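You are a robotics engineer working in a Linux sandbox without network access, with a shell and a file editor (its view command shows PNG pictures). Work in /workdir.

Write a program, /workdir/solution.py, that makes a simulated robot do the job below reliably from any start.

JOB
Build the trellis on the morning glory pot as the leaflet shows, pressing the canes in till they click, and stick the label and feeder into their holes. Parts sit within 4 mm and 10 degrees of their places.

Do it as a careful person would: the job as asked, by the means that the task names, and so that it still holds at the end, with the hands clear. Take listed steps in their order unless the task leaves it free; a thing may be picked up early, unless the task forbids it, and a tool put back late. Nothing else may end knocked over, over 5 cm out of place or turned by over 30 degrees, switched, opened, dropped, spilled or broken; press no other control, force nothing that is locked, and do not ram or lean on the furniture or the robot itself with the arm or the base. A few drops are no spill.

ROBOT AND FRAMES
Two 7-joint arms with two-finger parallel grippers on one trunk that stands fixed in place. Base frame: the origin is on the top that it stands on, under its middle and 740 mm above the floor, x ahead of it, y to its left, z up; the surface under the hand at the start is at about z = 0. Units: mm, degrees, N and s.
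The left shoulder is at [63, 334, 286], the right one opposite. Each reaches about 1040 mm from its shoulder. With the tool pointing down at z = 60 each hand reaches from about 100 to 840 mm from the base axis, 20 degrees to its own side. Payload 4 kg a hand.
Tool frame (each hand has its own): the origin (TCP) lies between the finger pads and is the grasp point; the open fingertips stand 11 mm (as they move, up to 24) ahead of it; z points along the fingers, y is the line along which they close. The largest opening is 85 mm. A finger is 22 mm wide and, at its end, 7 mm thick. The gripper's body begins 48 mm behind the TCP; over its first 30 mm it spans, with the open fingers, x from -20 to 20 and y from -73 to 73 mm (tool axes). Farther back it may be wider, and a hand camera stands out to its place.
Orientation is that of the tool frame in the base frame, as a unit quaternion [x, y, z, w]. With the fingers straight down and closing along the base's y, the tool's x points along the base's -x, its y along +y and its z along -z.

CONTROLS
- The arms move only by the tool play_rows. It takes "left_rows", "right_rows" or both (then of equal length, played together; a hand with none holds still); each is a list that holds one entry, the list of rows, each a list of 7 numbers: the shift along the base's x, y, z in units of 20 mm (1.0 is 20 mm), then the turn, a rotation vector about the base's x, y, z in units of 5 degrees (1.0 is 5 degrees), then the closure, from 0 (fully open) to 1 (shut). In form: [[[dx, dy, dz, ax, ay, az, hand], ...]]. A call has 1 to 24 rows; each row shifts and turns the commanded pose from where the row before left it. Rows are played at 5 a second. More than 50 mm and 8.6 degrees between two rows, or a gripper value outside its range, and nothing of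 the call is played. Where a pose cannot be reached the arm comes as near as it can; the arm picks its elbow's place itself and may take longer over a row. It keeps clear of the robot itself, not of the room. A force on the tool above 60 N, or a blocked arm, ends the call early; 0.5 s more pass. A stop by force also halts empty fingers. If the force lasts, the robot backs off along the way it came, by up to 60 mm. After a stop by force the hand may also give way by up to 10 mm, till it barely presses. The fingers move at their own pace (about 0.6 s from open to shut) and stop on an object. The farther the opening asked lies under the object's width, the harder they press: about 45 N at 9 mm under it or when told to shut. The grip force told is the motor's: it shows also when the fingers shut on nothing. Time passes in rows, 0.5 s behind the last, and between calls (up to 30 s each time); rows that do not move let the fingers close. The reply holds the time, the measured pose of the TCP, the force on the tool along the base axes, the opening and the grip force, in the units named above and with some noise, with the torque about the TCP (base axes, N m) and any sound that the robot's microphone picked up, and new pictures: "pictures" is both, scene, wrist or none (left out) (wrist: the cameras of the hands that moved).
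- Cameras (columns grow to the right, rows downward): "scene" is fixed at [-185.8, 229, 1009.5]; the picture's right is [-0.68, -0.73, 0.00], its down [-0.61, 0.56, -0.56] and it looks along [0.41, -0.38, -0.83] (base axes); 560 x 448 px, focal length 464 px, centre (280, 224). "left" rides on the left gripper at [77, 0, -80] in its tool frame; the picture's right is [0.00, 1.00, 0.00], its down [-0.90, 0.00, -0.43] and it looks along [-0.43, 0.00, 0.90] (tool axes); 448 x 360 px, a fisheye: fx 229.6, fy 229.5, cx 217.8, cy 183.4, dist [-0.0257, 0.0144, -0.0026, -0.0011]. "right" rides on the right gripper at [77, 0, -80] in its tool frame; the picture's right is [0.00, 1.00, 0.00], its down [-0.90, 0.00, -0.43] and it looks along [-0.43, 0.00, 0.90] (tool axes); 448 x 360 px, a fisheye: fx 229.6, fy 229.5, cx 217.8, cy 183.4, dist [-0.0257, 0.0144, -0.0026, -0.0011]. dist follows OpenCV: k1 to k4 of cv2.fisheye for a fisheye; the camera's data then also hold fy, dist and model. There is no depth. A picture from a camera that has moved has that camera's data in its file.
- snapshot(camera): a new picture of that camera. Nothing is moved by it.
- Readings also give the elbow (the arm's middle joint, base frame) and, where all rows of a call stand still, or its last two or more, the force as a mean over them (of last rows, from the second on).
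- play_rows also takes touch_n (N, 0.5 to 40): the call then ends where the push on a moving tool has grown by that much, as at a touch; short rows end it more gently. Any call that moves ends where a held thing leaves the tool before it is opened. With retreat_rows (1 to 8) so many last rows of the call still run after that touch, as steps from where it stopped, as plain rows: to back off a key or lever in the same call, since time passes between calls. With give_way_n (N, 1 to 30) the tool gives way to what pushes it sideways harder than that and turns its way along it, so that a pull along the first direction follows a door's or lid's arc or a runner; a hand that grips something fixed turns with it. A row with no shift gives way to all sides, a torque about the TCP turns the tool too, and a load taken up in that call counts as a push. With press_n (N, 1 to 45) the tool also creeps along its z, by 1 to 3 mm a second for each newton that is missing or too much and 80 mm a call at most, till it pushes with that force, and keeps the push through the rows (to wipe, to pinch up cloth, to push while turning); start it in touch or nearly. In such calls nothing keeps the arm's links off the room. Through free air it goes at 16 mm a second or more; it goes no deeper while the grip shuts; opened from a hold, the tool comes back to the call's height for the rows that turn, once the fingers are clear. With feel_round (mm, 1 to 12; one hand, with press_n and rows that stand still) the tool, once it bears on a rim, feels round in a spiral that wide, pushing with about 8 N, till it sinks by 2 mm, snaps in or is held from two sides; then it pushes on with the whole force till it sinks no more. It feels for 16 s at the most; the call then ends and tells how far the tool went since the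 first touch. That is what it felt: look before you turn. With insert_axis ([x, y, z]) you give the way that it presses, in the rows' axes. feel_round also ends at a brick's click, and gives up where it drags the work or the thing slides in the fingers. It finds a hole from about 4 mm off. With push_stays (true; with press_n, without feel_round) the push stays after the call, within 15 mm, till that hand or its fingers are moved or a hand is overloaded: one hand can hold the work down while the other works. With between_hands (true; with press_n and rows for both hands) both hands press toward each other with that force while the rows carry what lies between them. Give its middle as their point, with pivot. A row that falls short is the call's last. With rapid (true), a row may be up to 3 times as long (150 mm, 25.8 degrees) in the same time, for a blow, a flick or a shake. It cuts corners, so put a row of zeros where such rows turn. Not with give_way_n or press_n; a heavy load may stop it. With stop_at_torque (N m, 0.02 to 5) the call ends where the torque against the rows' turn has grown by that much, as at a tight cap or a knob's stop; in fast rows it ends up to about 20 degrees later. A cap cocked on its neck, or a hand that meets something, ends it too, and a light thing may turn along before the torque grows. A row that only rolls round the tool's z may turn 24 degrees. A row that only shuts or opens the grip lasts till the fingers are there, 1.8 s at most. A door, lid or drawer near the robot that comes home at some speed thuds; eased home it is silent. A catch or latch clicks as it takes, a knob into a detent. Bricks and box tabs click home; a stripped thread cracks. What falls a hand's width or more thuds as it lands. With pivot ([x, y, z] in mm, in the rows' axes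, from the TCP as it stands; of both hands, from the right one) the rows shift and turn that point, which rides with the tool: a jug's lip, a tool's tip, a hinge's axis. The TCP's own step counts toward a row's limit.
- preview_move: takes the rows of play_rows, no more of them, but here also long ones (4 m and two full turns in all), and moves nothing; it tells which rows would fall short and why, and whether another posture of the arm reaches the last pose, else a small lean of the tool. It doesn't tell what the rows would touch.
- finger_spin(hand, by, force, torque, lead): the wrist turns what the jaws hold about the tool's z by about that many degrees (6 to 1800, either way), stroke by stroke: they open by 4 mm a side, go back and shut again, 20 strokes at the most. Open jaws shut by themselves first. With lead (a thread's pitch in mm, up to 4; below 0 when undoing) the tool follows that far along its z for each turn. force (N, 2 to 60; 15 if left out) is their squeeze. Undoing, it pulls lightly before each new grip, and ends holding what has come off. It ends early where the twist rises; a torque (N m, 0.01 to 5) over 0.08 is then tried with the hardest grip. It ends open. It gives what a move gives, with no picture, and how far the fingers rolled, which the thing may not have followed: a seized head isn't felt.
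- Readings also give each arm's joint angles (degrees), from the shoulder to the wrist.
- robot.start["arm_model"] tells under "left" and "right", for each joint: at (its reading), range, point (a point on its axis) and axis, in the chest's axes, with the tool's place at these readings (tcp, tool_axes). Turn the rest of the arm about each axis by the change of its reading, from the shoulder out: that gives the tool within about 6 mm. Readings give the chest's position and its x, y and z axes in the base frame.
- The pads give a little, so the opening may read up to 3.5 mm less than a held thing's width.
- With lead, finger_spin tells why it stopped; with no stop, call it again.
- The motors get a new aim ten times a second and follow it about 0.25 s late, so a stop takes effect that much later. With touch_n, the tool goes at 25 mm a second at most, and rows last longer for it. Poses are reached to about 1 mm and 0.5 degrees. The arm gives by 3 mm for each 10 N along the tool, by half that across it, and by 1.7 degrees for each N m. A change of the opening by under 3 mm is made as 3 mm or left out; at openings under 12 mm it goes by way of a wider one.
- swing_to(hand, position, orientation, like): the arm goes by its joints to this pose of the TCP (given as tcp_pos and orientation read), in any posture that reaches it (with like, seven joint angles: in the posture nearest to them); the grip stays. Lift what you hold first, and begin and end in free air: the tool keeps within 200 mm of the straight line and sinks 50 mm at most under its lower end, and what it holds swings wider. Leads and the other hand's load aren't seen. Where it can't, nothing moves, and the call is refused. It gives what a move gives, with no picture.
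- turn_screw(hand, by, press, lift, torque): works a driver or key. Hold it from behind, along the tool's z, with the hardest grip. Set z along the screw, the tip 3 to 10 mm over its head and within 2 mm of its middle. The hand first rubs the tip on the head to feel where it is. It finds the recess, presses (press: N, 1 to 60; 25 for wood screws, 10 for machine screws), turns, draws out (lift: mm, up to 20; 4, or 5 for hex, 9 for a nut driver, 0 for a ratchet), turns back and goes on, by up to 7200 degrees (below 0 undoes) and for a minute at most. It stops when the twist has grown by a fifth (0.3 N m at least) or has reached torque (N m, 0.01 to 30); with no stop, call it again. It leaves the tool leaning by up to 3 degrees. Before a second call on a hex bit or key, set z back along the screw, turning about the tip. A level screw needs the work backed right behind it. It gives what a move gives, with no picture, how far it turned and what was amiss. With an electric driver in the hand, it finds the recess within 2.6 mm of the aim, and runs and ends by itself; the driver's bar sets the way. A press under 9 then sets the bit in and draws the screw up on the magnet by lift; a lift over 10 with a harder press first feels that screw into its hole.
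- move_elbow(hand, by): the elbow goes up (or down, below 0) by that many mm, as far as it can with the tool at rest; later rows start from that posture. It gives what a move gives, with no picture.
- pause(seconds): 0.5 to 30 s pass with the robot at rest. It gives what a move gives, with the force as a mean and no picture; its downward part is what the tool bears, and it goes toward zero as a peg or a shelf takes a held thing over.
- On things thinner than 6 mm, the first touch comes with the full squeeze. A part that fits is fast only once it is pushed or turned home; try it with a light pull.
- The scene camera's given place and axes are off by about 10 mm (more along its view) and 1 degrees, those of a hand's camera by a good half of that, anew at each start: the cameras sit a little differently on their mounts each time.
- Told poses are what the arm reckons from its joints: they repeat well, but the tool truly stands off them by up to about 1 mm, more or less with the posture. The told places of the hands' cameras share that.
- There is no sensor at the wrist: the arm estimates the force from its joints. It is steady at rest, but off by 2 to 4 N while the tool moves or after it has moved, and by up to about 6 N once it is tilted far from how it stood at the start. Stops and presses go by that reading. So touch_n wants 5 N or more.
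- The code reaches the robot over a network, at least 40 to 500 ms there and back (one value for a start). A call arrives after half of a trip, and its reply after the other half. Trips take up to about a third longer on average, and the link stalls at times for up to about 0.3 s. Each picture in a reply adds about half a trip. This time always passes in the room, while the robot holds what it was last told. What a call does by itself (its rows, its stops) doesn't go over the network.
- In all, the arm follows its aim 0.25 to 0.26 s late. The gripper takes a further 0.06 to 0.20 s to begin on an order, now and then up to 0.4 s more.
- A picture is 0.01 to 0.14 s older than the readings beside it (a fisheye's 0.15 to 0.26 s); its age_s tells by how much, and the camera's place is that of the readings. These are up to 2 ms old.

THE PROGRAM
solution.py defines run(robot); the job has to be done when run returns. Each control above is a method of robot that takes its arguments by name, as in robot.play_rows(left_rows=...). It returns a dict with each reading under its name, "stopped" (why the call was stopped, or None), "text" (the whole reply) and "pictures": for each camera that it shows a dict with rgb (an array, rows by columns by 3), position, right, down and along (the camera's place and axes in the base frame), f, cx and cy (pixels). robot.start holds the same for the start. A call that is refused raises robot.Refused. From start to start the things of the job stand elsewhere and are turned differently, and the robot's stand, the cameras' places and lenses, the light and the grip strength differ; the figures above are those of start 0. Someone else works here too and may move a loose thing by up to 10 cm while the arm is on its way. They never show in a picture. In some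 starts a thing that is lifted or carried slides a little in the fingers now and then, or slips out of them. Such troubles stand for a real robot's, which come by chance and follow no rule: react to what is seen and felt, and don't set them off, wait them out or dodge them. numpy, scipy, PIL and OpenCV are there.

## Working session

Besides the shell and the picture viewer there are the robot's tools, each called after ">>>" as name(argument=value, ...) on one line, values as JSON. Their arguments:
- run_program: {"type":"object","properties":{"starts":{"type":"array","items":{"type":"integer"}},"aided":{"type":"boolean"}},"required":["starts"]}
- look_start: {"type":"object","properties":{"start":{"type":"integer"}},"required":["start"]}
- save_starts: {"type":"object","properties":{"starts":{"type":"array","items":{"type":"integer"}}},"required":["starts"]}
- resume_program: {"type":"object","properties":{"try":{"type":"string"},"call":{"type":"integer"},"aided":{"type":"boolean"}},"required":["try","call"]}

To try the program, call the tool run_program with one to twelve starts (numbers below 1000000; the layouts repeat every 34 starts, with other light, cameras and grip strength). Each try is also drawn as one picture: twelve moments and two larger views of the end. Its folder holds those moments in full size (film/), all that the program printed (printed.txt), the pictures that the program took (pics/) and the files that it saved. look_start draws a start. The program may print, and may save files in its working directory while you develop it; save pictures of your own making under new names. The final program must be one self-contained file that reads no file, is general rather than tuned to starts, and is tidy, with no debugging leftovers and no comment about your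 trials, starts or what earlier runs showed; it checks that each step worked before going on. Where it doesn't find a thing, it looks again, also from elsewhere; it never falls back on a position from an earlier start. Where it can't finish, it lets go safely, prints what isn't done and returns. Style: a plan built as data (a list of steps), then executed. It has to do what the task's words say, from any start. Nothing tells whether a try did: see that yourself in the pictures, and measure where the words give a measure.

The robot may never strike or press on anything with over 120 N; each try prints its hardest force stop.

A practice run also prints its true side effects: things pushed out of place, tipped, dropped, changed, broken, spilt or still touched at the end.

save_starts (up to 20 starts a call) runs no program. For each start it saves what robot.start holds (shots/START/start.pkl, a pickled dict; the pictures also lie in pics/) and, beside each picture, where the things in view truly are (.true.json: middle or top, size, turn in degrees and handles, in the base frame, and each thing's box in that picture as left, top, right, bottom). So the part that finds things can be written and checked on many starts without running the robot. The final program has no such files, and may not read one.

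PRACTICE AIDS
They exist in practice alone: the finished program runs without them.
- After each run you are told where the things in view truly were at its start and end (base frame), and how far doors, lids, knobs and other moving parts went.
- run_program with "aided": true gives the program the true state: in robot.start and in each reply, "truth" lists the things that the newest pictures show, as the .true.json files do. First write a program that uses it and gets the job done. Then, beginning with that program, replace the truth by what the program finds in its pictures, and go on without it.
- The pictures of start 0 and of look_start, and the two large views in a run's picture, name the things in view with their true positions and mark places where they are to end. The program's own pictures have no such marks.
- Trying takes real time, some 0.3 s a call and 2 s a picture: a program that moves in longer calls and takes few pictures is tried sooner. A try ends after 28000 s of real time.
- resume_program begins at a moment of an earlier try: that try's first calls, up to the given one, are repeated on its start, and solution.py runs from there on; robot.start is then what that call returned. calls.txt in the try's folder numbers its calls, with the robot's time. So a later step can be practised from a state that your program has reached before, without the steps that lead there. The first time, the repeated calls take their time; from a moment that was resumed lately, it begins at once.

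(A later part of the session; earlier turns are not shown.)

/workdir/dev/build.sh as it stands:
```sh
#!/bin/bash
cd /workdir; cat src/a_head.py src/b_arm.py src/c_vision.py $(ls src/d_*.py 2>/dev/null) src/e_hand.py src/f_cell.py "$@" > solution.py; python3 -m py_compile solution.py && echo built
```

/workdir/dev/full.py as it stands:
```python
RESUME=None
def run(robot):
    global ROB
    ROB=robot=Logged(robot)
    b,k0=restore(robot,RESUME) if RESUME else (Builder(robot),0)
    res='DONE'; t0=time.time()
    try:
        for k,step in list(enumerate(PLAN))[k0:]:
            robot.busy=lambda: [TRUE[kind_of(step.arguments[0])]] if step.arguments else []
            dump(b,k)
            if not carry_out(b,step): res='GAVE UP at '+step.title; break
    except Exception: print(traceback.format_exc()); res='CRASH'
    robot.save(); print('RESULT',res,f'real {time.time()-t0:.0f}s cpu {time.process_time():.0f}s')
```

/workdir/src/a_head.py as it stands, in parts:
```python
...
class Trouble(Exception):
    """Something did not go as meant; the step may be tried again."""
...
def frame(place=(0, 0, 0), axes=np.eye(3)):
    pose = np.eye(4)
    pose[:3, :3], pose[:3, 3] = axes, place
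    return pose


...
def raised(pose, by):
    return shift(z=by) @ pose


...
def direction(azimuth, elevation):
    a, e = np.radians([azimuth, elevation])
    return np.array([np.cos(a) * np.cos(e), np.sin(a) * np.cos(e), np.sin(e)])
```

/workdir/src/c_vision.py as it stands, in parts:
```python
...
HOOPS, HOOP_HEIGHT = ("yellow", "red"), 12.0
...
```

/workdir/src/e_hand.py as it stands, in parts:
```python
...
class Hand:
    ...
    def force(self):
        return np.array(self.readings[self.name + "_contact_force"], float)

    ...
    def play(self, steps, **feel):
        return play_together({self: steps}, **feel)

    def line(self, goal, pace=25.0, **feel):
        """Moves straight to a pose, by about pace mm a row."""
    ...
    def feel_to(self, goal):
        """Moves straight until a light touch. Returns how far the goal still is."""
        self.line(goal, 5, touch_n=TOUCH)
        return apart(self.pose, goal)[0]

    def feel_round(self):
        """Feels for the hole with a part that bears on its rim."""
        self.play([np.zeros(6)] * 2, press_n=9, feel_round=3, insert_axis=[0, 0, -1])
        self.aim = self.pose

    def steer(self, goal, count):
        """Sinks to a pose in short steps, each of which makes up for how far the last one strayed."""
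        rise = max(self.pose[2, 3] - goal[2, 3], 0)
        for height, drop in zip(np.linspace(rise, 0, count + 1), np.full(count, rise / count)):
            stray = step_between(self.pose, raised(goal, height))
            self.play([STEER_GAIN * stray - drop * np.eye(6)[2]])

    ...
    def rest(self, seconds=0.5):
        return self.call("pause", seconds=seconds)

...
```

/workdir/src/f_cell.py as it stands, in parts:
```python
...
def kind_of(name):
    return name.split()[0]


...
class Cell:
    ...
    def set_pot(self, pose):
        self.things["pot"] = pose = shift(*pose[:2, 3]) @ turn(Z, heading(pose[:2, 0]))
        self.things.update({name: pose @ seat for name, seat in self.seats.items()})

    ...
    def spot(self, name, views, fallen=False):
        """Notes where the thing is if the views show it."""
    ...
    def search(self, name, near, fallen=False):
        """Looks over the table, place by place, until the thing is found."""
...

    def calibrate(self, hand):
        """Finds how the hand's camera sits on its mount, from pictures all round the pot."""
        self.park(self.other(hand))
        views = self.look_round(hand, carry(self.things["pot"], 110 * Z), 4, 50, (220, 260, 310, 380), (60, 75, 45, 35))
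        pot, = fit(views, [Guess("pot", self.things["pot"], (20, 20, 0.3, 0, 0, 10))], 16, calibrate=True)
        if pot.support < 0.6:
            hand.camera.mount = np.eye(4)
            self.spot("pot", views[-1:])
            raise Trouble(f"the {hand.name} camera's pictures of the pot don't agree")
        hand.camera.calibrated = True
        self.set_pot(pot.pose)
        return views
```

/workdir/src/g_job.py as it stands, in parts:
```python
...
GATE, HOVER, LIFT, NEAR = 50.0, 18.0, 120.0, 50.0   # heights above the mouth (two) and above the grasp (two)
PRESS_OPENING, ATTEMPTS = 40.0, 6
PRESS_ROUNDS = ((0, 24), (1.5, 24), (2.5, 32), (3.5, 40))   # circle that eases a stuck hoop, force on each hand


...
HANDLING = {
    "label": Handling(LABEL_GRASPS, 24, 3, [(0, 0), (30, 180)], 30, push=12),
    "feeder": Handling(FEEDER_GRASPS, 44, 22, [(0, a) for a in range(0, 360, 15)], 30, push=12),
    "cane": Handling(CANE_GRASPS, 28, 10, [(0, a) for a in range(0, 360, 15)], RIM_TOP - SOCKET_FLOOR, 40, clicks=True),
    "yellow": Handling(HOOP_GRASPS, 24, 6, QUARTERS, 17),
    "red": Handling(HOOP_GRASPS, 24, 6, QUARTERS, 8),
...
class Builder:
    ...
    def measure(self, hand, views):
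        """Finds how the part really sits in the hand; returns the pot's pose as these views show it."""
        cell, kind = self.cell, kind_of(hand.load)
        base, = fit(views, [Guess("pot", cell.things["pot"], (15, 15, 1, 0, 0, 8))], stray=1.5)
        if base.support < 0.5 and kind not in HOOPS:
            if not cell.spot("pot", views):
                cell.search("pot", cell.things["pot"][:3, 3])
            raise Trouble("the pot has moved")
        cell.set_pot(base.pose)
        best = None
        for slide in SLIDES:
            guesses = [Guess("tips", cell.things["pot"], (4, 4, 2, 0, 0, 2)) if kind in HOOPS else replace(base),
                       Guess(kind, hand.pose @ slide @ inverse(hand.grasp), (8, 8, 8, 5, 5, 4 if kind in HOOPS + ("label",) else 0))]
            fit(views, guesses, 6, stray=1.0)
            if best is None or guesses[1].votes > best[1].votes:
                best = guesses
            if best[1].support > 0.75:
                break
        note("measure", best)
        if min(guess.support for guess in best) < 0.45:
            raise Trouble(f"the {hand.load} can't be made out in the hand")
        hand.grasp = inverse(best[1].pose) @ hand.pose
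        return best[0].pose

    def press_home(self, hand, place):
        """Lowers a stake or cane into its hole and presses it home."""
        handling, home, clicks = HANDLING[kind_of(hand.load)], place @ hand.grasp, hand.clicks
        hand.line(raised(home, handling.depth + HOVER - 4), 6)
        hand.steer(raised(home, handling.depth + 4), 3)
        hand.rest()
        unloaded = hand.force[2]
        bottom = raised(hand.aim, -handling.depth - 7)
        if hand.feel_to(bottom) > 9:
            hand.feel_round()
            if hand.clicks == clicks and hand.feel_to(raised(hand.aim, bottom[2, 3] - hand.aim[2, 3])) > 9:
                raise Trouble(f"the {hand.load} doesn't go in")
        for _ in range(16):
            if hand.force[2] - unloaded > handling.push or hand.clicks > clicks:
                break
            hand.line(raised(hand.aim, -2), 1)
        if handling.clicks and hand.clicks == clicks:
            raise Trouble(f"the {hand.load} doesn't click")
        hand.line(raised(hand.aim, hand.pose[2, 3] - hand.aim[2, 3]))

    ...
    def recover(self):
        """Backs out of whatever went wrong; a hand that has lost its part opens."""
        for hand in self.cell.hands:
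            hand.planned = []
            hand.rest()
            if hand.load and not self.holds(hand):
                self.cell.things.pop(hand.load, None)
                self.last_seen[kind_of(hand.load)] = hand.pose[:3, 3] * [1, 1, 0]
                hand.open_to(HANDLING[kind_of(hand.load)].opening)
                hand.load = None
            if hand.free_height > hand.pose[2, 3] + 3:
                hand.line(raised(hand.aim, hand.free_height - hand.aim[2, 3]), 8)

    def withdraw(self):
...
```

```bash
cd /workdir; cat src/c_vision.py
```

```text
# ---------------------------------------------------------------- the parts

SOCKET_RING, RIM_TOP, SOIL_TOP = 94.0, 115.0, 100.5
LABEL_HOLE, FEEDER_HOLE = (-42.0, 20.0, SOIL_TOP), (-24.0, -36.0, SOIL_TOP)
CANE_LENGTH, CANE_RADIUS, CANE_SHOULDER, CANE_COLLAR, TIP_RADIUS = 275.0, 5.0, 255.0, 136.0, 3.0
LABEL_STAKE, LABEL_LENGTH, FEEDER_SPIKE, FEEDER_LENGTH, FEEDER_RADIUS = 54.0, 89.0, 40.0, 112.0, 11.0
HOOPS, HOOP_HEIGHT = ("yellow", "red"), 12.0
CORNERS = (45, 135, 225, 315)
SOCKET_FLOOR = 85.0
CANE_TOP = SOCKET_FLOOR + CANE_LENGTH


def corner(angle, height):
    """Where a socket, a cane or a hoop's eye lies, from the pot's or hoop's middle."""
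    return SOCKET_RING * direction(angle, 0) + height * Z


# An outline is a list of (colour channel, samples). A sample is a point on an edge, the edge's
# direction there, and the direction toward the side where the channel is brighter.

def arc(centre, radius, count, bright_side, start=0, end=360):
    out = direction(start + (end - start) * (np.arange(count) + 0.5) / count, np.zeros(count)).T
    return np.stack([centre + radius * out, np.cross(Z, out), bright_side * out], 1)


def line(a, b, count, bright_side):
    points = a + (b - a) * (np.arange(count)[:, None] + 0.5) / count
    return np.stack([points, np.tile(unit(b - a), (count, 1)), np.tile(bright_side, (count, 1))], 1)


def rectangle(centre, half_x, half_y, bright_side):
    return np.vstack([line(centre + s * u - 0.7 * v, centre + s * u + 0.7 * v, 4, bright_side * s * unit(u))
                      for u, v in ((half_x * X, half_y * Y), (half_y * Y, half_x * X)) for s in (1, -1)])


def rod_sides(low, high, radius, count, eye):
    toward, lean = unit(eye * [1, 1, 0]), min(radius / np.hypot(*eye[:2]), 0.9)
    sides = [s * np.sqrt(1 - lean ** 2) * np.cross(Z, toward) + lean * toward for s in (1, -1)]
    return np.vstack([line(radius * s + low * Z, radius * s + high * Z, count, -s) for s in sides])


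def rod_end(height, outward, radius, rounding, eye):
    """The silhouette of a rod's rounded end."""
    centre = (height - outward * rounding) * Z
    sight = unit(eye - centre)
    middle = heading(sight) + (180 if sight[2] * outward > 0 else 0)
    edge = arc(centre, radius - rounding, 7, 1, middle - 25, middle + 25)
    normal = unit(np.cross(edge[:, 1], sight))
    normal *= np.sign(normal @ (outward * Z + 0.5 * direction(middle, 0)))[:, None]
    return np.stack([edge[:, 0] + rounding * normal, edge[:, 1], -normal], 1)


def pot_outline(_eye):
    blue = [arc(RIM_TOP * Z, 77.5, 40, 1)]
    for a in CORNERS:
        blue += [arc(RIM_TOP * Z, 84.7, 8, -1, a + 15, a + 75), arc(corner(a, RIM_TOP), 5.5, 14, 1),
                 arc(corner(a, RIM_TOP), 10.5, 12, -1, a - 120, a + 120)]
    white = [rectangle(LABEL_HOLE, 2, 6.5, 1), rectangle(LABEL_HOLE, 5.5, 10, -1),
             rectangle(FEEDER_HOLE, 4.2, 4.2, 1), rectangle(FEEDER_HOLE, 7.8, 7.8, -1)]
    return [("blue", np.vstack(blue)), ("white", np.vstack(white))]


def hoop_top():
    edges = []
    for a in CORNERS:
        edges += [arc(HOOP_HEIGHT * Z, r, 8, side, a + 12, a + 78) for r, side in ((91.4, 1), (96.6, -1))]
        edges += [arc(corner(a, HOOP_HEIGHT), 10.4, 6, -1, b - 60, b + 60) for b in (a, a + 180)]
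    return np.vstack(edges)


def eye_holes(radius, count):
    return np.vstack([arc(corner(a, HOOP_HEIGHT), radius, count, 1) for a in CORNERS])


def yellow_outline(_eye):
    return [("yellow", np.vstack([hoop_top(), eye_holes(6.4, 12)]))]


def red_outline(eye):
    edges = hoop_top()
    edges[((eye - edges[:, 0]) * edges[:, 2]).sum(1) < 0, 0, 2] = 0
    holes = eye_holes(3.6, 8)
    return [("red", edges), ("light", holes[np.linalg.norm(holes[:, 0] - eye, axis=1) < 230])]


def cane_top(eye):
    return np.vstack([rod_sides(CANE_SHOULDER - 50, CANE_SHOULDER - 3, CANE_RADIUS, 7, eye),
                      rod_sides(CANE_SHOULDER + 4, CANE_LENGTH - 4, TIP_RADIUS, 6, eye),
                      rod_end(CANE_LENGTH, 1, TIP_RADIUS, 2.9, eye)])


def cane_outline(eye):
    return [("green", np.vstack([rod_end(0, -1, CANE_RADIUS, 1.5, eye), rod_sides(3, 30, CANE_RADIUS, 8, eye),
                                 rod_sides(30, CANE_COLLAR - 10, CANE_RADIUS, 12, eye),
                                 rod_sides(CANE_COLLAR - 3, CANE_COLLAR - 1, 8, 2, eye),
                                 rod_sides(CANE_COLLAR + 6, CANE_SHOULDER - 50, CANE_RADIUS, 8, eye), cane_top(eye)]))]


def tips_outline(eye):
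    """The upper ends of the four standing canes, in the pot's frame."""
    feet = [corner(a, SOCKET_FLOOR) for a in CORNERS]
    return [("green", np.vstack([cane_top(eye - foot) + [foot, 0 * Z, 0 * Z] for foot in feet]))]


def feeder_outline(eye):
    body = [rod_sides(FEEDER_SPIKE + 6, FEEDER_LENGTH - 6, FEEDER_RADIUS, 14, eye),
            rod_end(FEEDER_LENGTH, 1, FEEDER_RADIUS, 5, eye), rod_end(FEEDER_SPIKE, -1, FEEDER_RADIUS, 5, eye)]
    return [("green", np.vstack(body)), ("white", np.vstack([rod_sides(2, 28, 4, 8, eye), rod_end(0, -1, 4, 1, eye)]))]


def box_silhouette(centre, half, eye):
    edges = []
    for k, s, t in itertools.product(range(3), (1, -1), (1, -1)):
        along, u, v = np.roll(np.eye(3), k, 0) * [[1], [s], [t]]
        middle = centre + (u + v) * half
        if ((eye - middle) @ u > 0) != ((eye - middle) @ v > 0):
            reach = 0.9 * along * half
            edges.append(line(middle - reach, middle + reach, int(along @ half / 2) + 1, -unit(u + v)))
    return np.vstack(edges)


def label_outline(eye):
    plate = box_silhouette((LABEL_STAKE + LABEL_LENGTH) / 2 * Z, (1.5, 25, (LABEL_LENGTH - LABEL_STAKE) / 2), eye)
    edges = np.vstack([plate, box_silhouette(LABEL_STAKE / 2 * Z, (1.5, 6, LABEL_STAKE / 2), eye)])
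    joint = (np.abs(edges[:, 0, 1]) < 7) & (np.abs(edges[:, 0, 2] - LABEL_STAKE) < 1)
    return [("white", edges[~joint])]


def leaflet_outline(_eye):
    foot, rise = -96 * X, 80 * X + 160 * Z
    sides = [line(foot + s * 210 * Y, foot + s * 210 * Y + rise, 12, -s * Y) for s in (1, -1)]
    return [("paper", np.vstack([line(foot - 210 * Y, foot + 210 * Y, 36, unit(rise))] + sides))]


OUTLINES = {"pot": pot_outline, "yellow": yellow_outline, "red": red_outline, "tips": tips_outline,
            "cane": cane_outline, "feeder": feeder_outline, "label": label_outline, "leaflet": leaflet_outline}


# ---------------------------------------------------------------- pictures

WOOD = np.float32([170, 135, 95])
CHANNELS = {"blue": lambda r, g, b: b - 0.5 * r,
            "green": lambda r, g, b: 1.5 * (g - 0.6 * r - 0.4 * b),
            "yellow": lambda r, g, b: 0.5 * (r + g) - 0.7 * b,
            "red": lambda r, g, b: 1.5 * (r - 1.26 * g),
            "light": lambda r, g, b: r,
            "paper": lambda r, g, b: 250 * np.clip(b / (r + 1), 0.55, 0.75),
            "white": lambda r, g, b: 2 * np.minimum(np.minimum(r, g), b) - np.maximum(np.maximum(r, g), b)}


class Camera:
    """A hand camera: how it sits on its mount, and its colour balance."""

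    def __init__(self):
        self.mount, self.gain, self.calibrated = np.eye(4), np.ones(3, np.float32), False

    def balance(self, rgb):
        """The picture with the table's wood brought to a standard colour."""
        hue, saturation, value = cv2.split(cv2.cvtColor(rgb, cv2.COLOR_RGB2HSV))
        wood = (hue > 9) & (hue < 23) & (saturation > 70) & (saturation < 160) & (value > 60)
        if wood.mean() > 0.12:
            self.gain = WOOD / np.median(rgb[wood], 0).astype(np.float32)
        return rgb * self.gain


class View:
    """One picture of a fisheye hand camera. Balls (centres, radii) hide what lies behind them."""

    def __init__(self, picture, camera, balls):
        self.lens, self.camera, self.rgb = picture, camera, camera.balance(picture["rgb"])
        axes = np.column_stack([picture["right"], picture["down"], picture["along"]])
        self.told = frame(picture["position"], Rotation.from_matrix(axes).as_matrix())
        self.layers, self.depth = {}, np.zeros(self.rgb.shape[:2], np.float32)
        cv2.circle(self.depth, (int(picture["cx"]), int(picture["cy"])), int(picture["f"]), 1e4, -1)
        self.depth[:5], self.depth[-5:], self.depth[:, :5], self.depth[:, -5:] = 0, 0, 0, 0
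        self.depth = self.behind(*balls).depth

    @property
    def pose(self):
        return self.told @ self.camera.mount

    def behind(self, centres, radii):
        """The same view with more of it hidden."""
        local = carry(inverse(self.pose), centres)
        far, cover = np.linalg.norm(local, axis=1), np.full_like(self.depth, 1e4)
        for i, pixel in sorted(enumerate(self.project(centres)), key=lambda item: radii[item[0]] - far[item[0]]):
            if local[i, 2] > max(0.2 * far[i], radii[i]):
                size = self.lens["f"] * np.arcsin(radii[i] / far[i])
                cv2.circle(cover, pixel.astype(int).tolist(), int(size) + 1, far[i] - radii[i], -1)
        view = copy.copy(self)
        view.depth = np.minimum(self.depth, cover)
        return view

    def project(self, points):
        lens, p = self.lens, carry(inverse(self.pose), points)
        across = np.hypot(p[..., 0], p[..., 1]) + 1e-9
        angle = np.minimum(np.arctan2(across, p[..., 2]), 1.4)
        scale = angle * np.polyval(np.r_[lens["dist"][::-1], 1], angle ** 2) / across
        return p[..., :2] * scale[..., None] * [lens["f"], lens["fy"]] + [lens["cx"], lens["cy"]]

    def shows(self, points, pixels):
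        u, v = np.moveaxis(np.clip(pixels, 0, np.array(self.depth.shape[::-1]) - 1).astype(int), -1, 0)
        return np.linalg.norm(points - self.pose[:3, 3], axis=-1) < self.depth[v, u]

    def sample(self, name, pixels):
        if name not in self.layers:
            self.layers[name] = cv2.GaussianBlur(CHANNELS[name](*cv2.split(self.rgb)), (0, 0), 0.6)
        return cv2.remap(self.layers[name], pixels.astype(np.float32), None, cv2.INTER_CUBIC,
                         borderMode=cv2.BORDER_REPLICATE)


# ---------------------------------------------------------------- fitting outlines to pictures

@dataclass
class Guess:
    """A thing's pose, and how far it may be off along and about its own axes.

    A fit counts the edge samples that agree (votes), and their share in the worst view (support).
    """
    kind: str
    pose: np.ndarray
    doubt: tuple
    hidden_below: float = -np.inf
    support: float = 0.0
    votes: int = 0


def edges_in_view(view, guess):
    """For each channel: the outline's points in the thing's frame, their pixels and normals."""
    found = []
    for channel, edge in OUTLINES[guess.kind](carry(inverse(guess.pose), view.pose[:3, 3])):
        edge = edge[carry(guess.pose, edge[:, 0])[:, 2] > guess.hidden_below]
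        pixels, along, toward = (view.project(carry(guess.pose, edge[:, 0] + 0.1 * d))
                                 for d in (0, edge[:, 1], edge[:, 2]))
        normals = unit(along - pixels)[:, ::-1] * [1, -1]
        normals *= np.sign(((toward - pixels) * normals).sum(1))[:, None]
        seen = view.shows(carry(guess.pose, edge[:, 0]), pixels)
        if seen.any():
            found.append((channel, edge[seen, 0], pixels[seen], normals[seen]))
    return found


def best_shift(view, edges, reach):
    """The shift in the picture that lays an outline on the strongest edges."""
    shifts = np.mgrid[-reach:reach + 1, -reach:reach + 1].reshape(2, -1).T
    score = -0.3 * np.hypot(*shifts.T)
    for channel, _, pixels, normals in edges:
        bright, dark = (view.sample(channel, (pixels + s * normals)[:, None] + shifts) for s in (1, -1))
        score += np.clip(bright - dark, -25, 25).sum(0)
    return shifts[np.argmax(score)]


def find_edges(view, channel, pixels, normals, reach):
    """How far along its normal each edge really lies, and how clear it is (0 to 1)."""
    steps = np.arange(-reach - 1, reach + 1.01, 0.25)
    profile = view.sample(channel, pixels[:, None] + steps[:, None] * normals[:, None])
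    rise, steps = profile[:, 6:] - profile[:, :-6], steps[3:-3]
    peak = np.argmax(rise, 1)
    inner = np.clip(peak, 1, len(steps) - 2)
    a, b, c = (rise[np.arange(len(rise)), inner + k] for k in (-1, 0, 1))
    offset = steps[inner] + 0.25 * np.clip(0.5 * (a - c) / np.minimum(a - 2 * b + c, -1e-6), -1, 1)
    return offset, (peak == inner) * np.clip((b - 6) / 12, 0, 1)


def fit(views, guesses, search=8, calibrate=False, stray=0.4):
    """Moves the guesses, and with calibrate the camera's mount, until outlines and pictures agree.

    Further unknowns: how much thinner each thing looks (pixels) and how far each camera strays (mm).
    """
    doubt = np.r_[np.concatenate([(*g.doubt, 0.15) for g in guesses]), np.full(3 * len(views), stray),
                  np.array([6, 6, 8, 1, 1, 1]) * calibrate]
    prior, total = 1 / np.maximum(doubt, 1e-4) ** 2, np.zeros(len(doubt))
    for stage, reach in enumerate((3, 4, 3, 2, 1.5, 1.5)):
        parts = [(np.zeros((0, len(doubt))), [], [], np.zeros((0, 2)))]
        for (i, view), (j, guess) in itertools.product(enumerate(views), enumerate(guesses)):
            own = 7 * len(guesses) + 3 * i + np.arange(3)
            pose = frame(total[own]) @ guess.pose
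            edges = edges_in_view(view, replace(guess, pose=pose))
            start = best_shift(view, edges, search) if stage == 0 else np.zeros(2)
            for channel, points, pixels, normals in edges:
                offset, weight = find_edges(view, channel, pixels + start, normals, reach)
                world = carry(pose, points)
                slope = np.stack([((view.project(world + 0.05 * d) - pixels) * normals).sum(1) * 20
                                  for d in (X, Y, Z)], 1)
                row = np.zeros((len(points), len(doubt)))
                row[:, own], row[:, 7 * j + 6] = slope, 1
                for place, where, sign in ((slice(7 * j, 7 * j + 6), pose, 1), (slice(-6, None), view.pose, -1)):
                    local = slope @ where[:3, :3]
                    row[:, place] = sign * np.hstack([local, np.radians(np.cross(carry(inverse(where), world), local))])
                parts.append((row, offset + normals @ start - total[7 * j + 6], weight, np.tile((i, j), (len(row), 1))))
        rows, misses, weights, owners = map(np.concatenate, zip(*parts))
        step = np.zeros(len(doubt))
        for scale in (20, 8, 4, 2, 1, 1) if stage == 0 else (1.5, 1, 0.6, 0.5):
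            weighted = rows.T * 2 * weights / (1 + ((misses - rows @ step) / scale) ** 2)
            step = np.linalg.solve(weighted @ rows + np.diag(prior), weighted @ misses - prior * total)
        total += step
        for j, guess in enumerate(guesses):
            guess.pose = guess.pose @ nudge(step[7 * j:7 * j + 6])
        if calibrate:
            views[0].camera.mount = views[0].camera.mount @ nudge(step[-6:])
    agree = (weights > 0.3) & (np.abs(misses - rows @ step) < 1.1)
    for j, guess in enumerate(guesses):
        by_view = [agree[(owners == (i, j)).all(1)] for i in range(len(views))]
        guess.support = min(seen.sum() / max(len(seen), 15) for seen in by_view) * (abs(total[7 * j + 6]) < 0.9)
        guess.votes = sum(seen.sum() for seen in by_view)
    return guesses
```

```bash
cd /workdir; cat src/b_arm.py
```

```text
# ---------------------------------------------------------------- arm model and path planning

JOINT_LIMIT = np.array([160, 115, 160, 138, 160, 110, 152.0])
LEAST_ELBOW_BEND = 14
JOINT_WEIGHT = np.array([1, 1, 0.7, 0.8, 0.4, 0.5, 0.25])
SWING_MARGIN = 25


def spin_about(axis, angles):
    """Rotation matrices about one axis, for an array of angles in radians."""
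    k = np.cross(np.eye(3), axis)
    return (np.eye(3) + np.sin(angles)[:, None, None] * k
            + (1 - np.cos(angles))[:, None, None] * (k @ k))


def zyz(matrices):
    """Both sets of z-y-z Euler angles of each rotation matrix."""
    m = matrices
    first = np.stack([np.arctan2(m[:, 1, 2], m[:, 0, 2]), np.arccos(np.clip(m[:, 2, 2], -1, 1)),
                      np.arctan2(m[:, 2, 1], -m[:, 2, 0])], 1)
    return first, first * [1, -1, 1] + [np.pi, 0, np.pi]


def gripper_balls(opening):
    """Balls (x, y, z, radius) that cover the hand, in the tool frame."""
    wide, ahead = opening / 85, 13 * np.sqrt(max(0, 1 - (opening / 85) ** 2))
    pad = opening / 2 + 4
    balls = [(0, 0, z, 45) for z in (-145, -185, -225, -265)]
    balls += [(0, 0, -110, 41), (0, 0, -75, 27), (85, 0, -98, 26), (55, 0, -115, 20)]
    for side in (1, -1):
        balls += [(side * 5.5, s * pad, ahead + z, 6) for s in (1, -1) for z in (5, -6, -17)]
        balls += [(0, side * (pad + 9), ahead - 38, 17),
                  (0, side * (38 + 20 * wide), -47 - 17 * wide, 16),
                  (0, side * (50 + 8 * wide), -66 - 20 * wide, 16)]
    return np.array(balls, float)


class Arm:
    """Kinematics of one arm, worked out for many postures at once."""

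    def __init__(self, model, chest):
        self.points, self.axes = carry(chest, model["point"]), unit(np.array(model["axis"]) @ chest[:3, :3].T)
        tool = Rotation.from_matrix(np.array(model["tool_axes"]).T).as_matrix()
        self.tool = chest @ frame(model["tcp"], tool)
        tools, points, axes = self.chain(-np.array([model["at"]]))
        self.tool, self.points, self.axes = tools[0], points[0], axes[0]
        up, across = self.axes[0] * np.sign(self.axes[0, 2]), self.axes[1]
        self.upright = np.column_stack([np.cross(across, up), across, up])
        self.signs = np.sign((self.axes * np.array([up, across] * 3 + [up])).sum(1))
        self.shoulder = self.points[0] + up * ((self.points[1] - self.points[0]) @ up)
        self.lengths = np.diff(np.vstack([self.points[[1, 3, 5]], self.tool[:3, 3]]) @ up)

    def chain(self, q):
        """Tool poses, joint points and joint axes."""
        axes, origin = np.tile(np.eye(3), (len(q), 1, 1)), np.zeros((len(q), 3))
        points, joint_axes = [], []
        for point, axis, angles in zip(self.points, self.axes, np.radians(q).T):
            points.append(axes @ point + origin)
            joint_axes.append(axes @ axis)
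            axes = axes @ spin_about(axis, angles)
            origin = points[-1] - axes @ point
        tools = np.tile(np.eye(4), (len(q), 1, 1))
        tools[:, :3, :3], tools[:, :3, 3] = axes, origin
        return tools @ self.tool, np.stack(points, 1), np.stack(joint_axes, 1)

    def follow(self, q, goals, rounds=2):
        """Least joint motion toward the goal poses, as the robot makes it; also what is left."""
        for _ in range(rounds + 1):
            tools, points, axes = self.chain(q)
            spin = 0.5 * np.cross(tools[:, :3, :3], goals[:, :3, :3], axis=1).sum(2)
            error = np.hstack([(goals[:, :3, 3] - tools[:, :3, 3]) / 1000, spin])
            jac = np.concatenate([np.cross(axes, tools[:, None, :3, 3] - points) / 1000, axes], 2)
            normal = jac.transpose(0, 2, 1) @ jac + 1e-5 * np.eye(6)
            q = q + np.degrees(jac @ np.linalg.solve(normal, error[..., None]))[..., 0]
        return q, np.linalg.norm(error, axis=1) * 1000

    def postures(self, goals, swivels):
        """Postures that reach the goals: goal number, elbow swivel and joint angles of each."""
        which = np.repeat(np.arange(len(goals)), len(swivels))
        swivel = np.tile(swivels, len(goals))
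        upper, fore, hand = self.lengths
        reach = goals[which, :3, 3] - hand * goals[which, :3, 2] - self.shoulder
        far, ahead = np.linalg.norm(reach, axis=1), unit(reach)
        along = np.clip((far ** 2 + upper ** 2 - fore ** 2) / (2 * far * upper), -1, 0.999)
        side = unit(np.cross(Z, ahead))
        s = np.radians(swivel)[:, None]
        out = np.cos(s) * np.cross(ahead, side) + np.sin(s) * side
        arm_z = along[:, None] * ahead + np.sqrt(1 - along ** 2)[:, None] * out
        arm_y = self.signs[3] * np.cross(out, ahead)
        arm = np.stack([np.cross(arm_y, arm_z), arm_y, arm_z], 2)
        bend = self.signs[3] * np.arccos(np.clip((far ** 2 - upper ** 2 - fore ** 2) / (2 * upper * fore), -1, 1))
        wrist = ((arm @ spin_about(Y, bend)).transpose(0, 2, 1) @ goals[which, :3, :3]
                 @ self.tool[:3, :3].T @ self.upright)
        q = np.vstack([np.column_stack([a, bend, b]) for a in zyz(self.upright.T @ arm) for b in zyz(wrist)])
        q = (np.degrees(q) * self.signs + 180) % 360 - 180
        which, swivel = np.tile(which, 4), np.tile(swivel, 4)
        keep = self.slack(q) > -8
        q, left = self.follow(q[keep], goals[which[keep]], 4)
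        good = (left < 0.5) & (self.slack(q) > 0)
        return which[keep][good], swivel[keep][good], q[good]

    @staticmethod
    def slack(q):
        """How many degrees the postures stay off the joint limits."""
        return np.minimum((JOINT_LIMIT - np.abs(q)).min(1), q[:, 3] - LEAST_ELBOW_BEND)

    def balls(self, q, hand_balls):
        """Centres and radii of balls that cover upper arm (5), elbow and forearm (9) and hand."""
        tools, points, axes = self.chain(q)
        shoulder, elbow, wrist = points[:, 1], points[:, 3], points[:, 5]
        links = ([shoulder + f * (elbow - shoulder) for f in (0.25, 0.4, 0.55, 0.7, 0.85)]
                 + [elbow + s * axes[:, 3] for s in (28, -28)]
                 + [elbow + f * (wrist - elbow) for f in (0.17, 0.33, 0.5, 0.67, 0.83)]
                 + [wrist + s * axes[:, 5] for s in (24, -24)])
        hand = hand_balls[:, :3] @ tools[:, :3, :3].transpose(0, 2, 1) + tools[:, None, :3, 3]
        radii = np.r_[[54] * 5, [50] * 2, [48] * 5, [44] * 2, hand_balls[:, 3]]
        return np.concatenate([np.stack(links, 1), hand], 1), radii


def block(pose, top, half=(0, 0), radius=0):
    """An obstacle that stands on the table: an upright box with rounded corners."""
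    return (pose[0, 3], pose[1, 3], np.radians(heading(pose[:2, 0])), *half, radius, top)


def ball_gap(a, a_radii, b, b_radii):
    squares = (a ** 2).sum(-1)[..., None] + (b ** 2).sum(-1)[..., None, :] - 2 * a @ np.swapaxes(b, -1, -2)
    return (np.sqrt(np.maximum(squares, 0)) - a_radii[:, None] - b_radii).min((-1, -2))


@dataclass
class Space:
    """What one arm has to keep clear of."""
    arm: Arm
    hand_balls: np.ndarray
    blocks: list
    walls: tuple
    floor: float
    other_arm: tuple = None
    room: np.ndarray = None     # points that are better left free

    def gaps(self, centres):
        """Distance of points from the blocks, the walls and the floor."""
        x, y, z = np.moveaxis(centres, -1, 0)
        gap = np.minimum(np.minimum(self.walls[0] - x, y - self.walls[1]), z - self.floor)
        for bx, by, yaw, half_x, half_y, radius, top in self.blocks:
            c, s = np.cos(yaw), np.sin(yaw)
            u = np.maximum(np.abs(c * (x - bx) + s * (y - by)) - half_x, 0)
            v = np.maximum(np.abs(c * (y - by) - s * (x - bx)) - half_y, 0)
            beside, above = np.hypot(u, v) - radius, z - top
            outside = np.hypot(np.maximum(beside, 0), np.maximum(above, 0))
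            gap = np.minimum(gap, outside + np.minimum(np.maximum(beside, above), 0))
        return gap

    def clearance(self, q):
        """Least distance of each posture from anything: (arm links, hand)."""
        centres, radii = self.arm.balls(q, self.hand_balls)
        gaps = self.gaps(centres) - radii
        column = self.arm.shoulder - np.outer([0, 70, 140, 210], Z)
        links = np.minimum(gaps[:, :14].min(1), ball_gap(centres[:, 9:], radii[9:], column, np.full(4, 60)))
        links = np.minimum(links, ball_gap(centres[:, 14:], radii[14:], centres[:, :9], radii[:9]) + 15)
        if self.other_arm is not None:
            links = np.minimum(links, ball_gap(centres, radii, *self.other_arm))
        return links, gaps[:, 14:].min(1)

    def rank(self, options, now, least=0.0):
        """Rates ways of making straight moves through poses. Options are (cost, poses).

        Returns (cost, option number, first posture) of all that work, the best first.
        """
        paths = np.array([poses for _, poses in options])
        swivels = np.arange(-75, 76, 15.0)
        which, swivel, first = self.arm.postures(paths[:, 0], swivels)
        if len(paths) == 1 and np.abs(step_between(self.arm.chain(now[None])[0][0], paths[0, 0])).max() < 3:
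            which, swivel, first = np.r_[which, 0], np.r_[swivel, 0], np.vstack([first, now])
        cost = (np.array([c for c, _ in options])[which] + 0.004 * swivel ** 2
                + 0.08 * np.linalg.norm((first - now) * JOINT_WEIGHT, axis=1))
        stages = [paths[:, 0]]
        for a, b in zip(paths.transpose(1, 0, 2, 3), paths.transpose(1, 0, 2, 3)[1:]):
            count = int(np.linalg.norm(b[:, :3, 3] - a[:, :3, 3], axis=1).max() // 25) + 1
            stages += [a + (b - a) * k / count for k in range(1, count + 1)]
        q, worst = first, np.zeros(len(first))
        for goals in stages:
            if not len(q):
                return []
            moved, left = self.arm.follow(q, goals[which])
            (links, hand), slack = self.clearance(moved), self.arm.slack(moved)
            worst = np.maximum(worst, 0.6 * np.maximum(60 - links, 0) + 1.5 * np.maximum(12 - hand, 0)
                               + 0.8 * np.maximum(18 - slack, 0) + np.maximum(20 - np.abs(moved[:, 5]), 0))
            keep = ((left < 1) & (links > least + 12) & (hand > least) & (slack > 0)
                    & (np.abs(moved - q).max(1) < 15))
            which, cost, worst, first, q = which[keep], cost[keep], worst[keep], first[keep], moved[keep]
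        cost = cost + worst
        if self.room is not None and len(q):
            centres, radii = self.arm.balls(q, self.hand_balls)
            cost += 0.4 * np.maximum(200 - ball_gap(centres, radii, self.room, np.zeros(len(self.room))), 0)
        return [(cost[i], which[i], first[i]) for i in np.argsort(cost)]

    def route(self, start, goals, costs):
        """The best of the goal postures that can be reached, and the postures on the way; or None.

        Between these the joints can turn evenly without anything being touched.
        """
        def gap(q):
            return np.minimum(*self.clearance(q))

        ends = np.vstack([start, goals])
        end_gaps = np.minimum(gap(ends) - 2, SWING_MARGIN)

        def free(q):
            off = np.abs((q[:, None] - ends) * JOINT_WEIGHT).sum(2)
            return gap(q) >= np.minimum((end_gaps + 0.5 * off).min(1), SWING_MARGIN)

        def free_between(a, b):
            q = np.linspace(a, b, int(np.abs((b - a) * JOINT_WEIGHT).sum() / 1.5) + 2)
            return free(q[::8]).all() and free(q).all()

        if free_between(start, goals[0]):
            return 0, [goals[0]]
        random, nodes, q = np.random.default_rng(0), [ends], ends
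        for level in range(1, 9):
            tools = self.arm.chain(q)[0]
            tools[:, :3, 3] += 25 * Z - 15 * tools[:, :3, 2]
            q = self.arm.follow(q, tools)[0]
            nodes += [q] if level in (2, 5, 8) else [q[:1]]
        nodes = np.vstack(nodes)
        share = random.uniform(size=(900, 1))
        nodes = np.vstack([nodes, share * q[0] + (1 - share) * nodes[random.integers(len(nodes), size=900)]
                           + random.normal(size=(900, 7)) * random.uniform(3, 35, (900, 1))])
        keep = (self.arm.slack(nodes) > 0) & free(nodes)
        keep[:len(ends)] = True
        nodes = nodes[keep][:330]
        far = np.linalg.norm((nodes[:, None] - nodes) * JOINT_WEIGHT, axis=2)
        linked = far <= np.sort(far, 1)[:, [min(14, len(far) - 1)]]
        linked[0, :len(ends)] = True
        length = csr_matrix((linked | linked.T) * (0.06 * far + 1))
        checked = set()
        for _ in range(500):
            total, before = dijkstra(length, indices=0, return_predecessors=True)
            path = [1 + np.argmin(total[1:len(ends)] + costs)]
            if not np.isfinite(total[path[0]]):
                break
            while path[-1] != 0:
                path.append(before[path[-1]])
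            for a, b in zip(path, path[1:]):
                if (a, b) not in checked and not free_between(nodes[a], nodes[b]):
                    length[a, b] = length[b, a] = np.inf
                    break
                checked.add((a, b))
            else:
                way = [0]
                while way[-1] != path[0]:
                    ahead = path[:path.index(way[-1])]
                    way.append(next(n for n in ahead if n == ahead[-1] or free_between(nodes[way[-1]], nodes[n])))
                return path[0] - 1, list(nodes[way[1:]])
        return None
```

```bash
cd /workdir; cp -r src src_old2; python3 - <<'E'
import re
def sub(path,a,b,n=1):
    s=open(path).read(); assert s.count(a)==n,(path,a,s.count(a)); open(path,'w').write(s.replace(a,b))
g='src/g_job.py'
sub('src/e_hand.py','''    def feel_round(self):
        """Feels for the hole with a part that bears on its rim."""
        self.play([np.zeros(6)] * 2, press_n=9, feel_round=3, insert_axis=[0, 0, -1])
        self.aim = self.pose

''','')
sub(g,'''PRESS_OPENING, ATTEMPTS = 40.0, 6
''','''PRESS_OPENING, ATTEMPTS = 40.0, 6
PECKS = [np.zeros(3)] + [2.2 * direction(azimuth, 0) for azimuth in range(0, 360, 60)]   # where to feel for a hole
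''')
sub(g,'''        handling, home, clicks = HANDLING[kind_of(hand.load)], place @ hand.grasp, hand.clicks
        hand.line(raised(home, handling.depth + HOVER - 4), 6)
        hand.steer(raised(home, handling.depth + 4), 3)
        hand.rest()
        unloaded = hand.force[2]
        bottom = raised(hand.aim, -handling.depth - 7)
        if hand.feel_to(bottom) > 9:
            hand.feel_round()
            if hand.clicks == clicks and hand.feel_to(raised(hand.aim, bottom[2, 3] - hand.aim[2, 3])) > 9:
                raise Trouble(f"the {hand.load} doesn't go in")
''','''        handling, clicks = HANDLING[kind_of(hand.load)], hand.clicks
        for aside in PECKS:
            mouth = raised(frame(aside) @ place @ hand.grasp, handling.depth)
            hand.line(raised(mouth, HOVER - 4), 6)
            hand.steer(raised(mouth, 4), 3)
            hand.rest()
            unloaded = hand.force[2]
            if hand.feel_to(raised(hand.aim, -handling.depth - 7)) < 9 or hand.clicks > clicks:
                break
            hand.line(raised(hand.aim, mouth[2, 3] + 6 - hand.aim[2, 3]), 6)
        else:
            raise Trouble(f"the {hand.load} doesn't go in")
''')
sub(g,'''        if base.support < 0.5 and kind not in HOOPS:
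            if not cell.spot("pot", views):
                cell.search("pot", cell.things["pot"][:3, 3])
            raise Trouble("the pot has moved")
        cell.set_pot(base.pose)
        best = None
''','''        if base.support > 0.5:
            cell.set_pot(base.pose)
        elif kind not in HOOPS:
            cell.find_pot(views)
            raise Trouble("the pot has moved")
        best = None
''')
sub(g,'''        if min(guess.support for guess in best) < 0.45:
            raise''','''        if best[0].support < 0.45:
            cell.find_pot(views)
        if min(guess.support for guess in best) < 0.45:
            raise''')
sub('src/f_cell.py','''    def calibrate(self, hand):''','''    def find_pot(self, views):
        if not self.spot("pot", views):
            self.search("pot", self.things["pot"][:3, 3])

    def calibrate(self, hand):''')
sub(g,'''                hand.line(raised(hand.aim, hand.free_height - hand.aim[2, 3]), 8)
''','''                hand.line(raised(hand.aim, 4))
                hand.feel_to(raised(hand.aim, hand.free_height - hand.aim[2, 3]))
''')
E
dev/build.sh src/g_job.py dev/logwrap.py dev/full.py
```

```text
built
```

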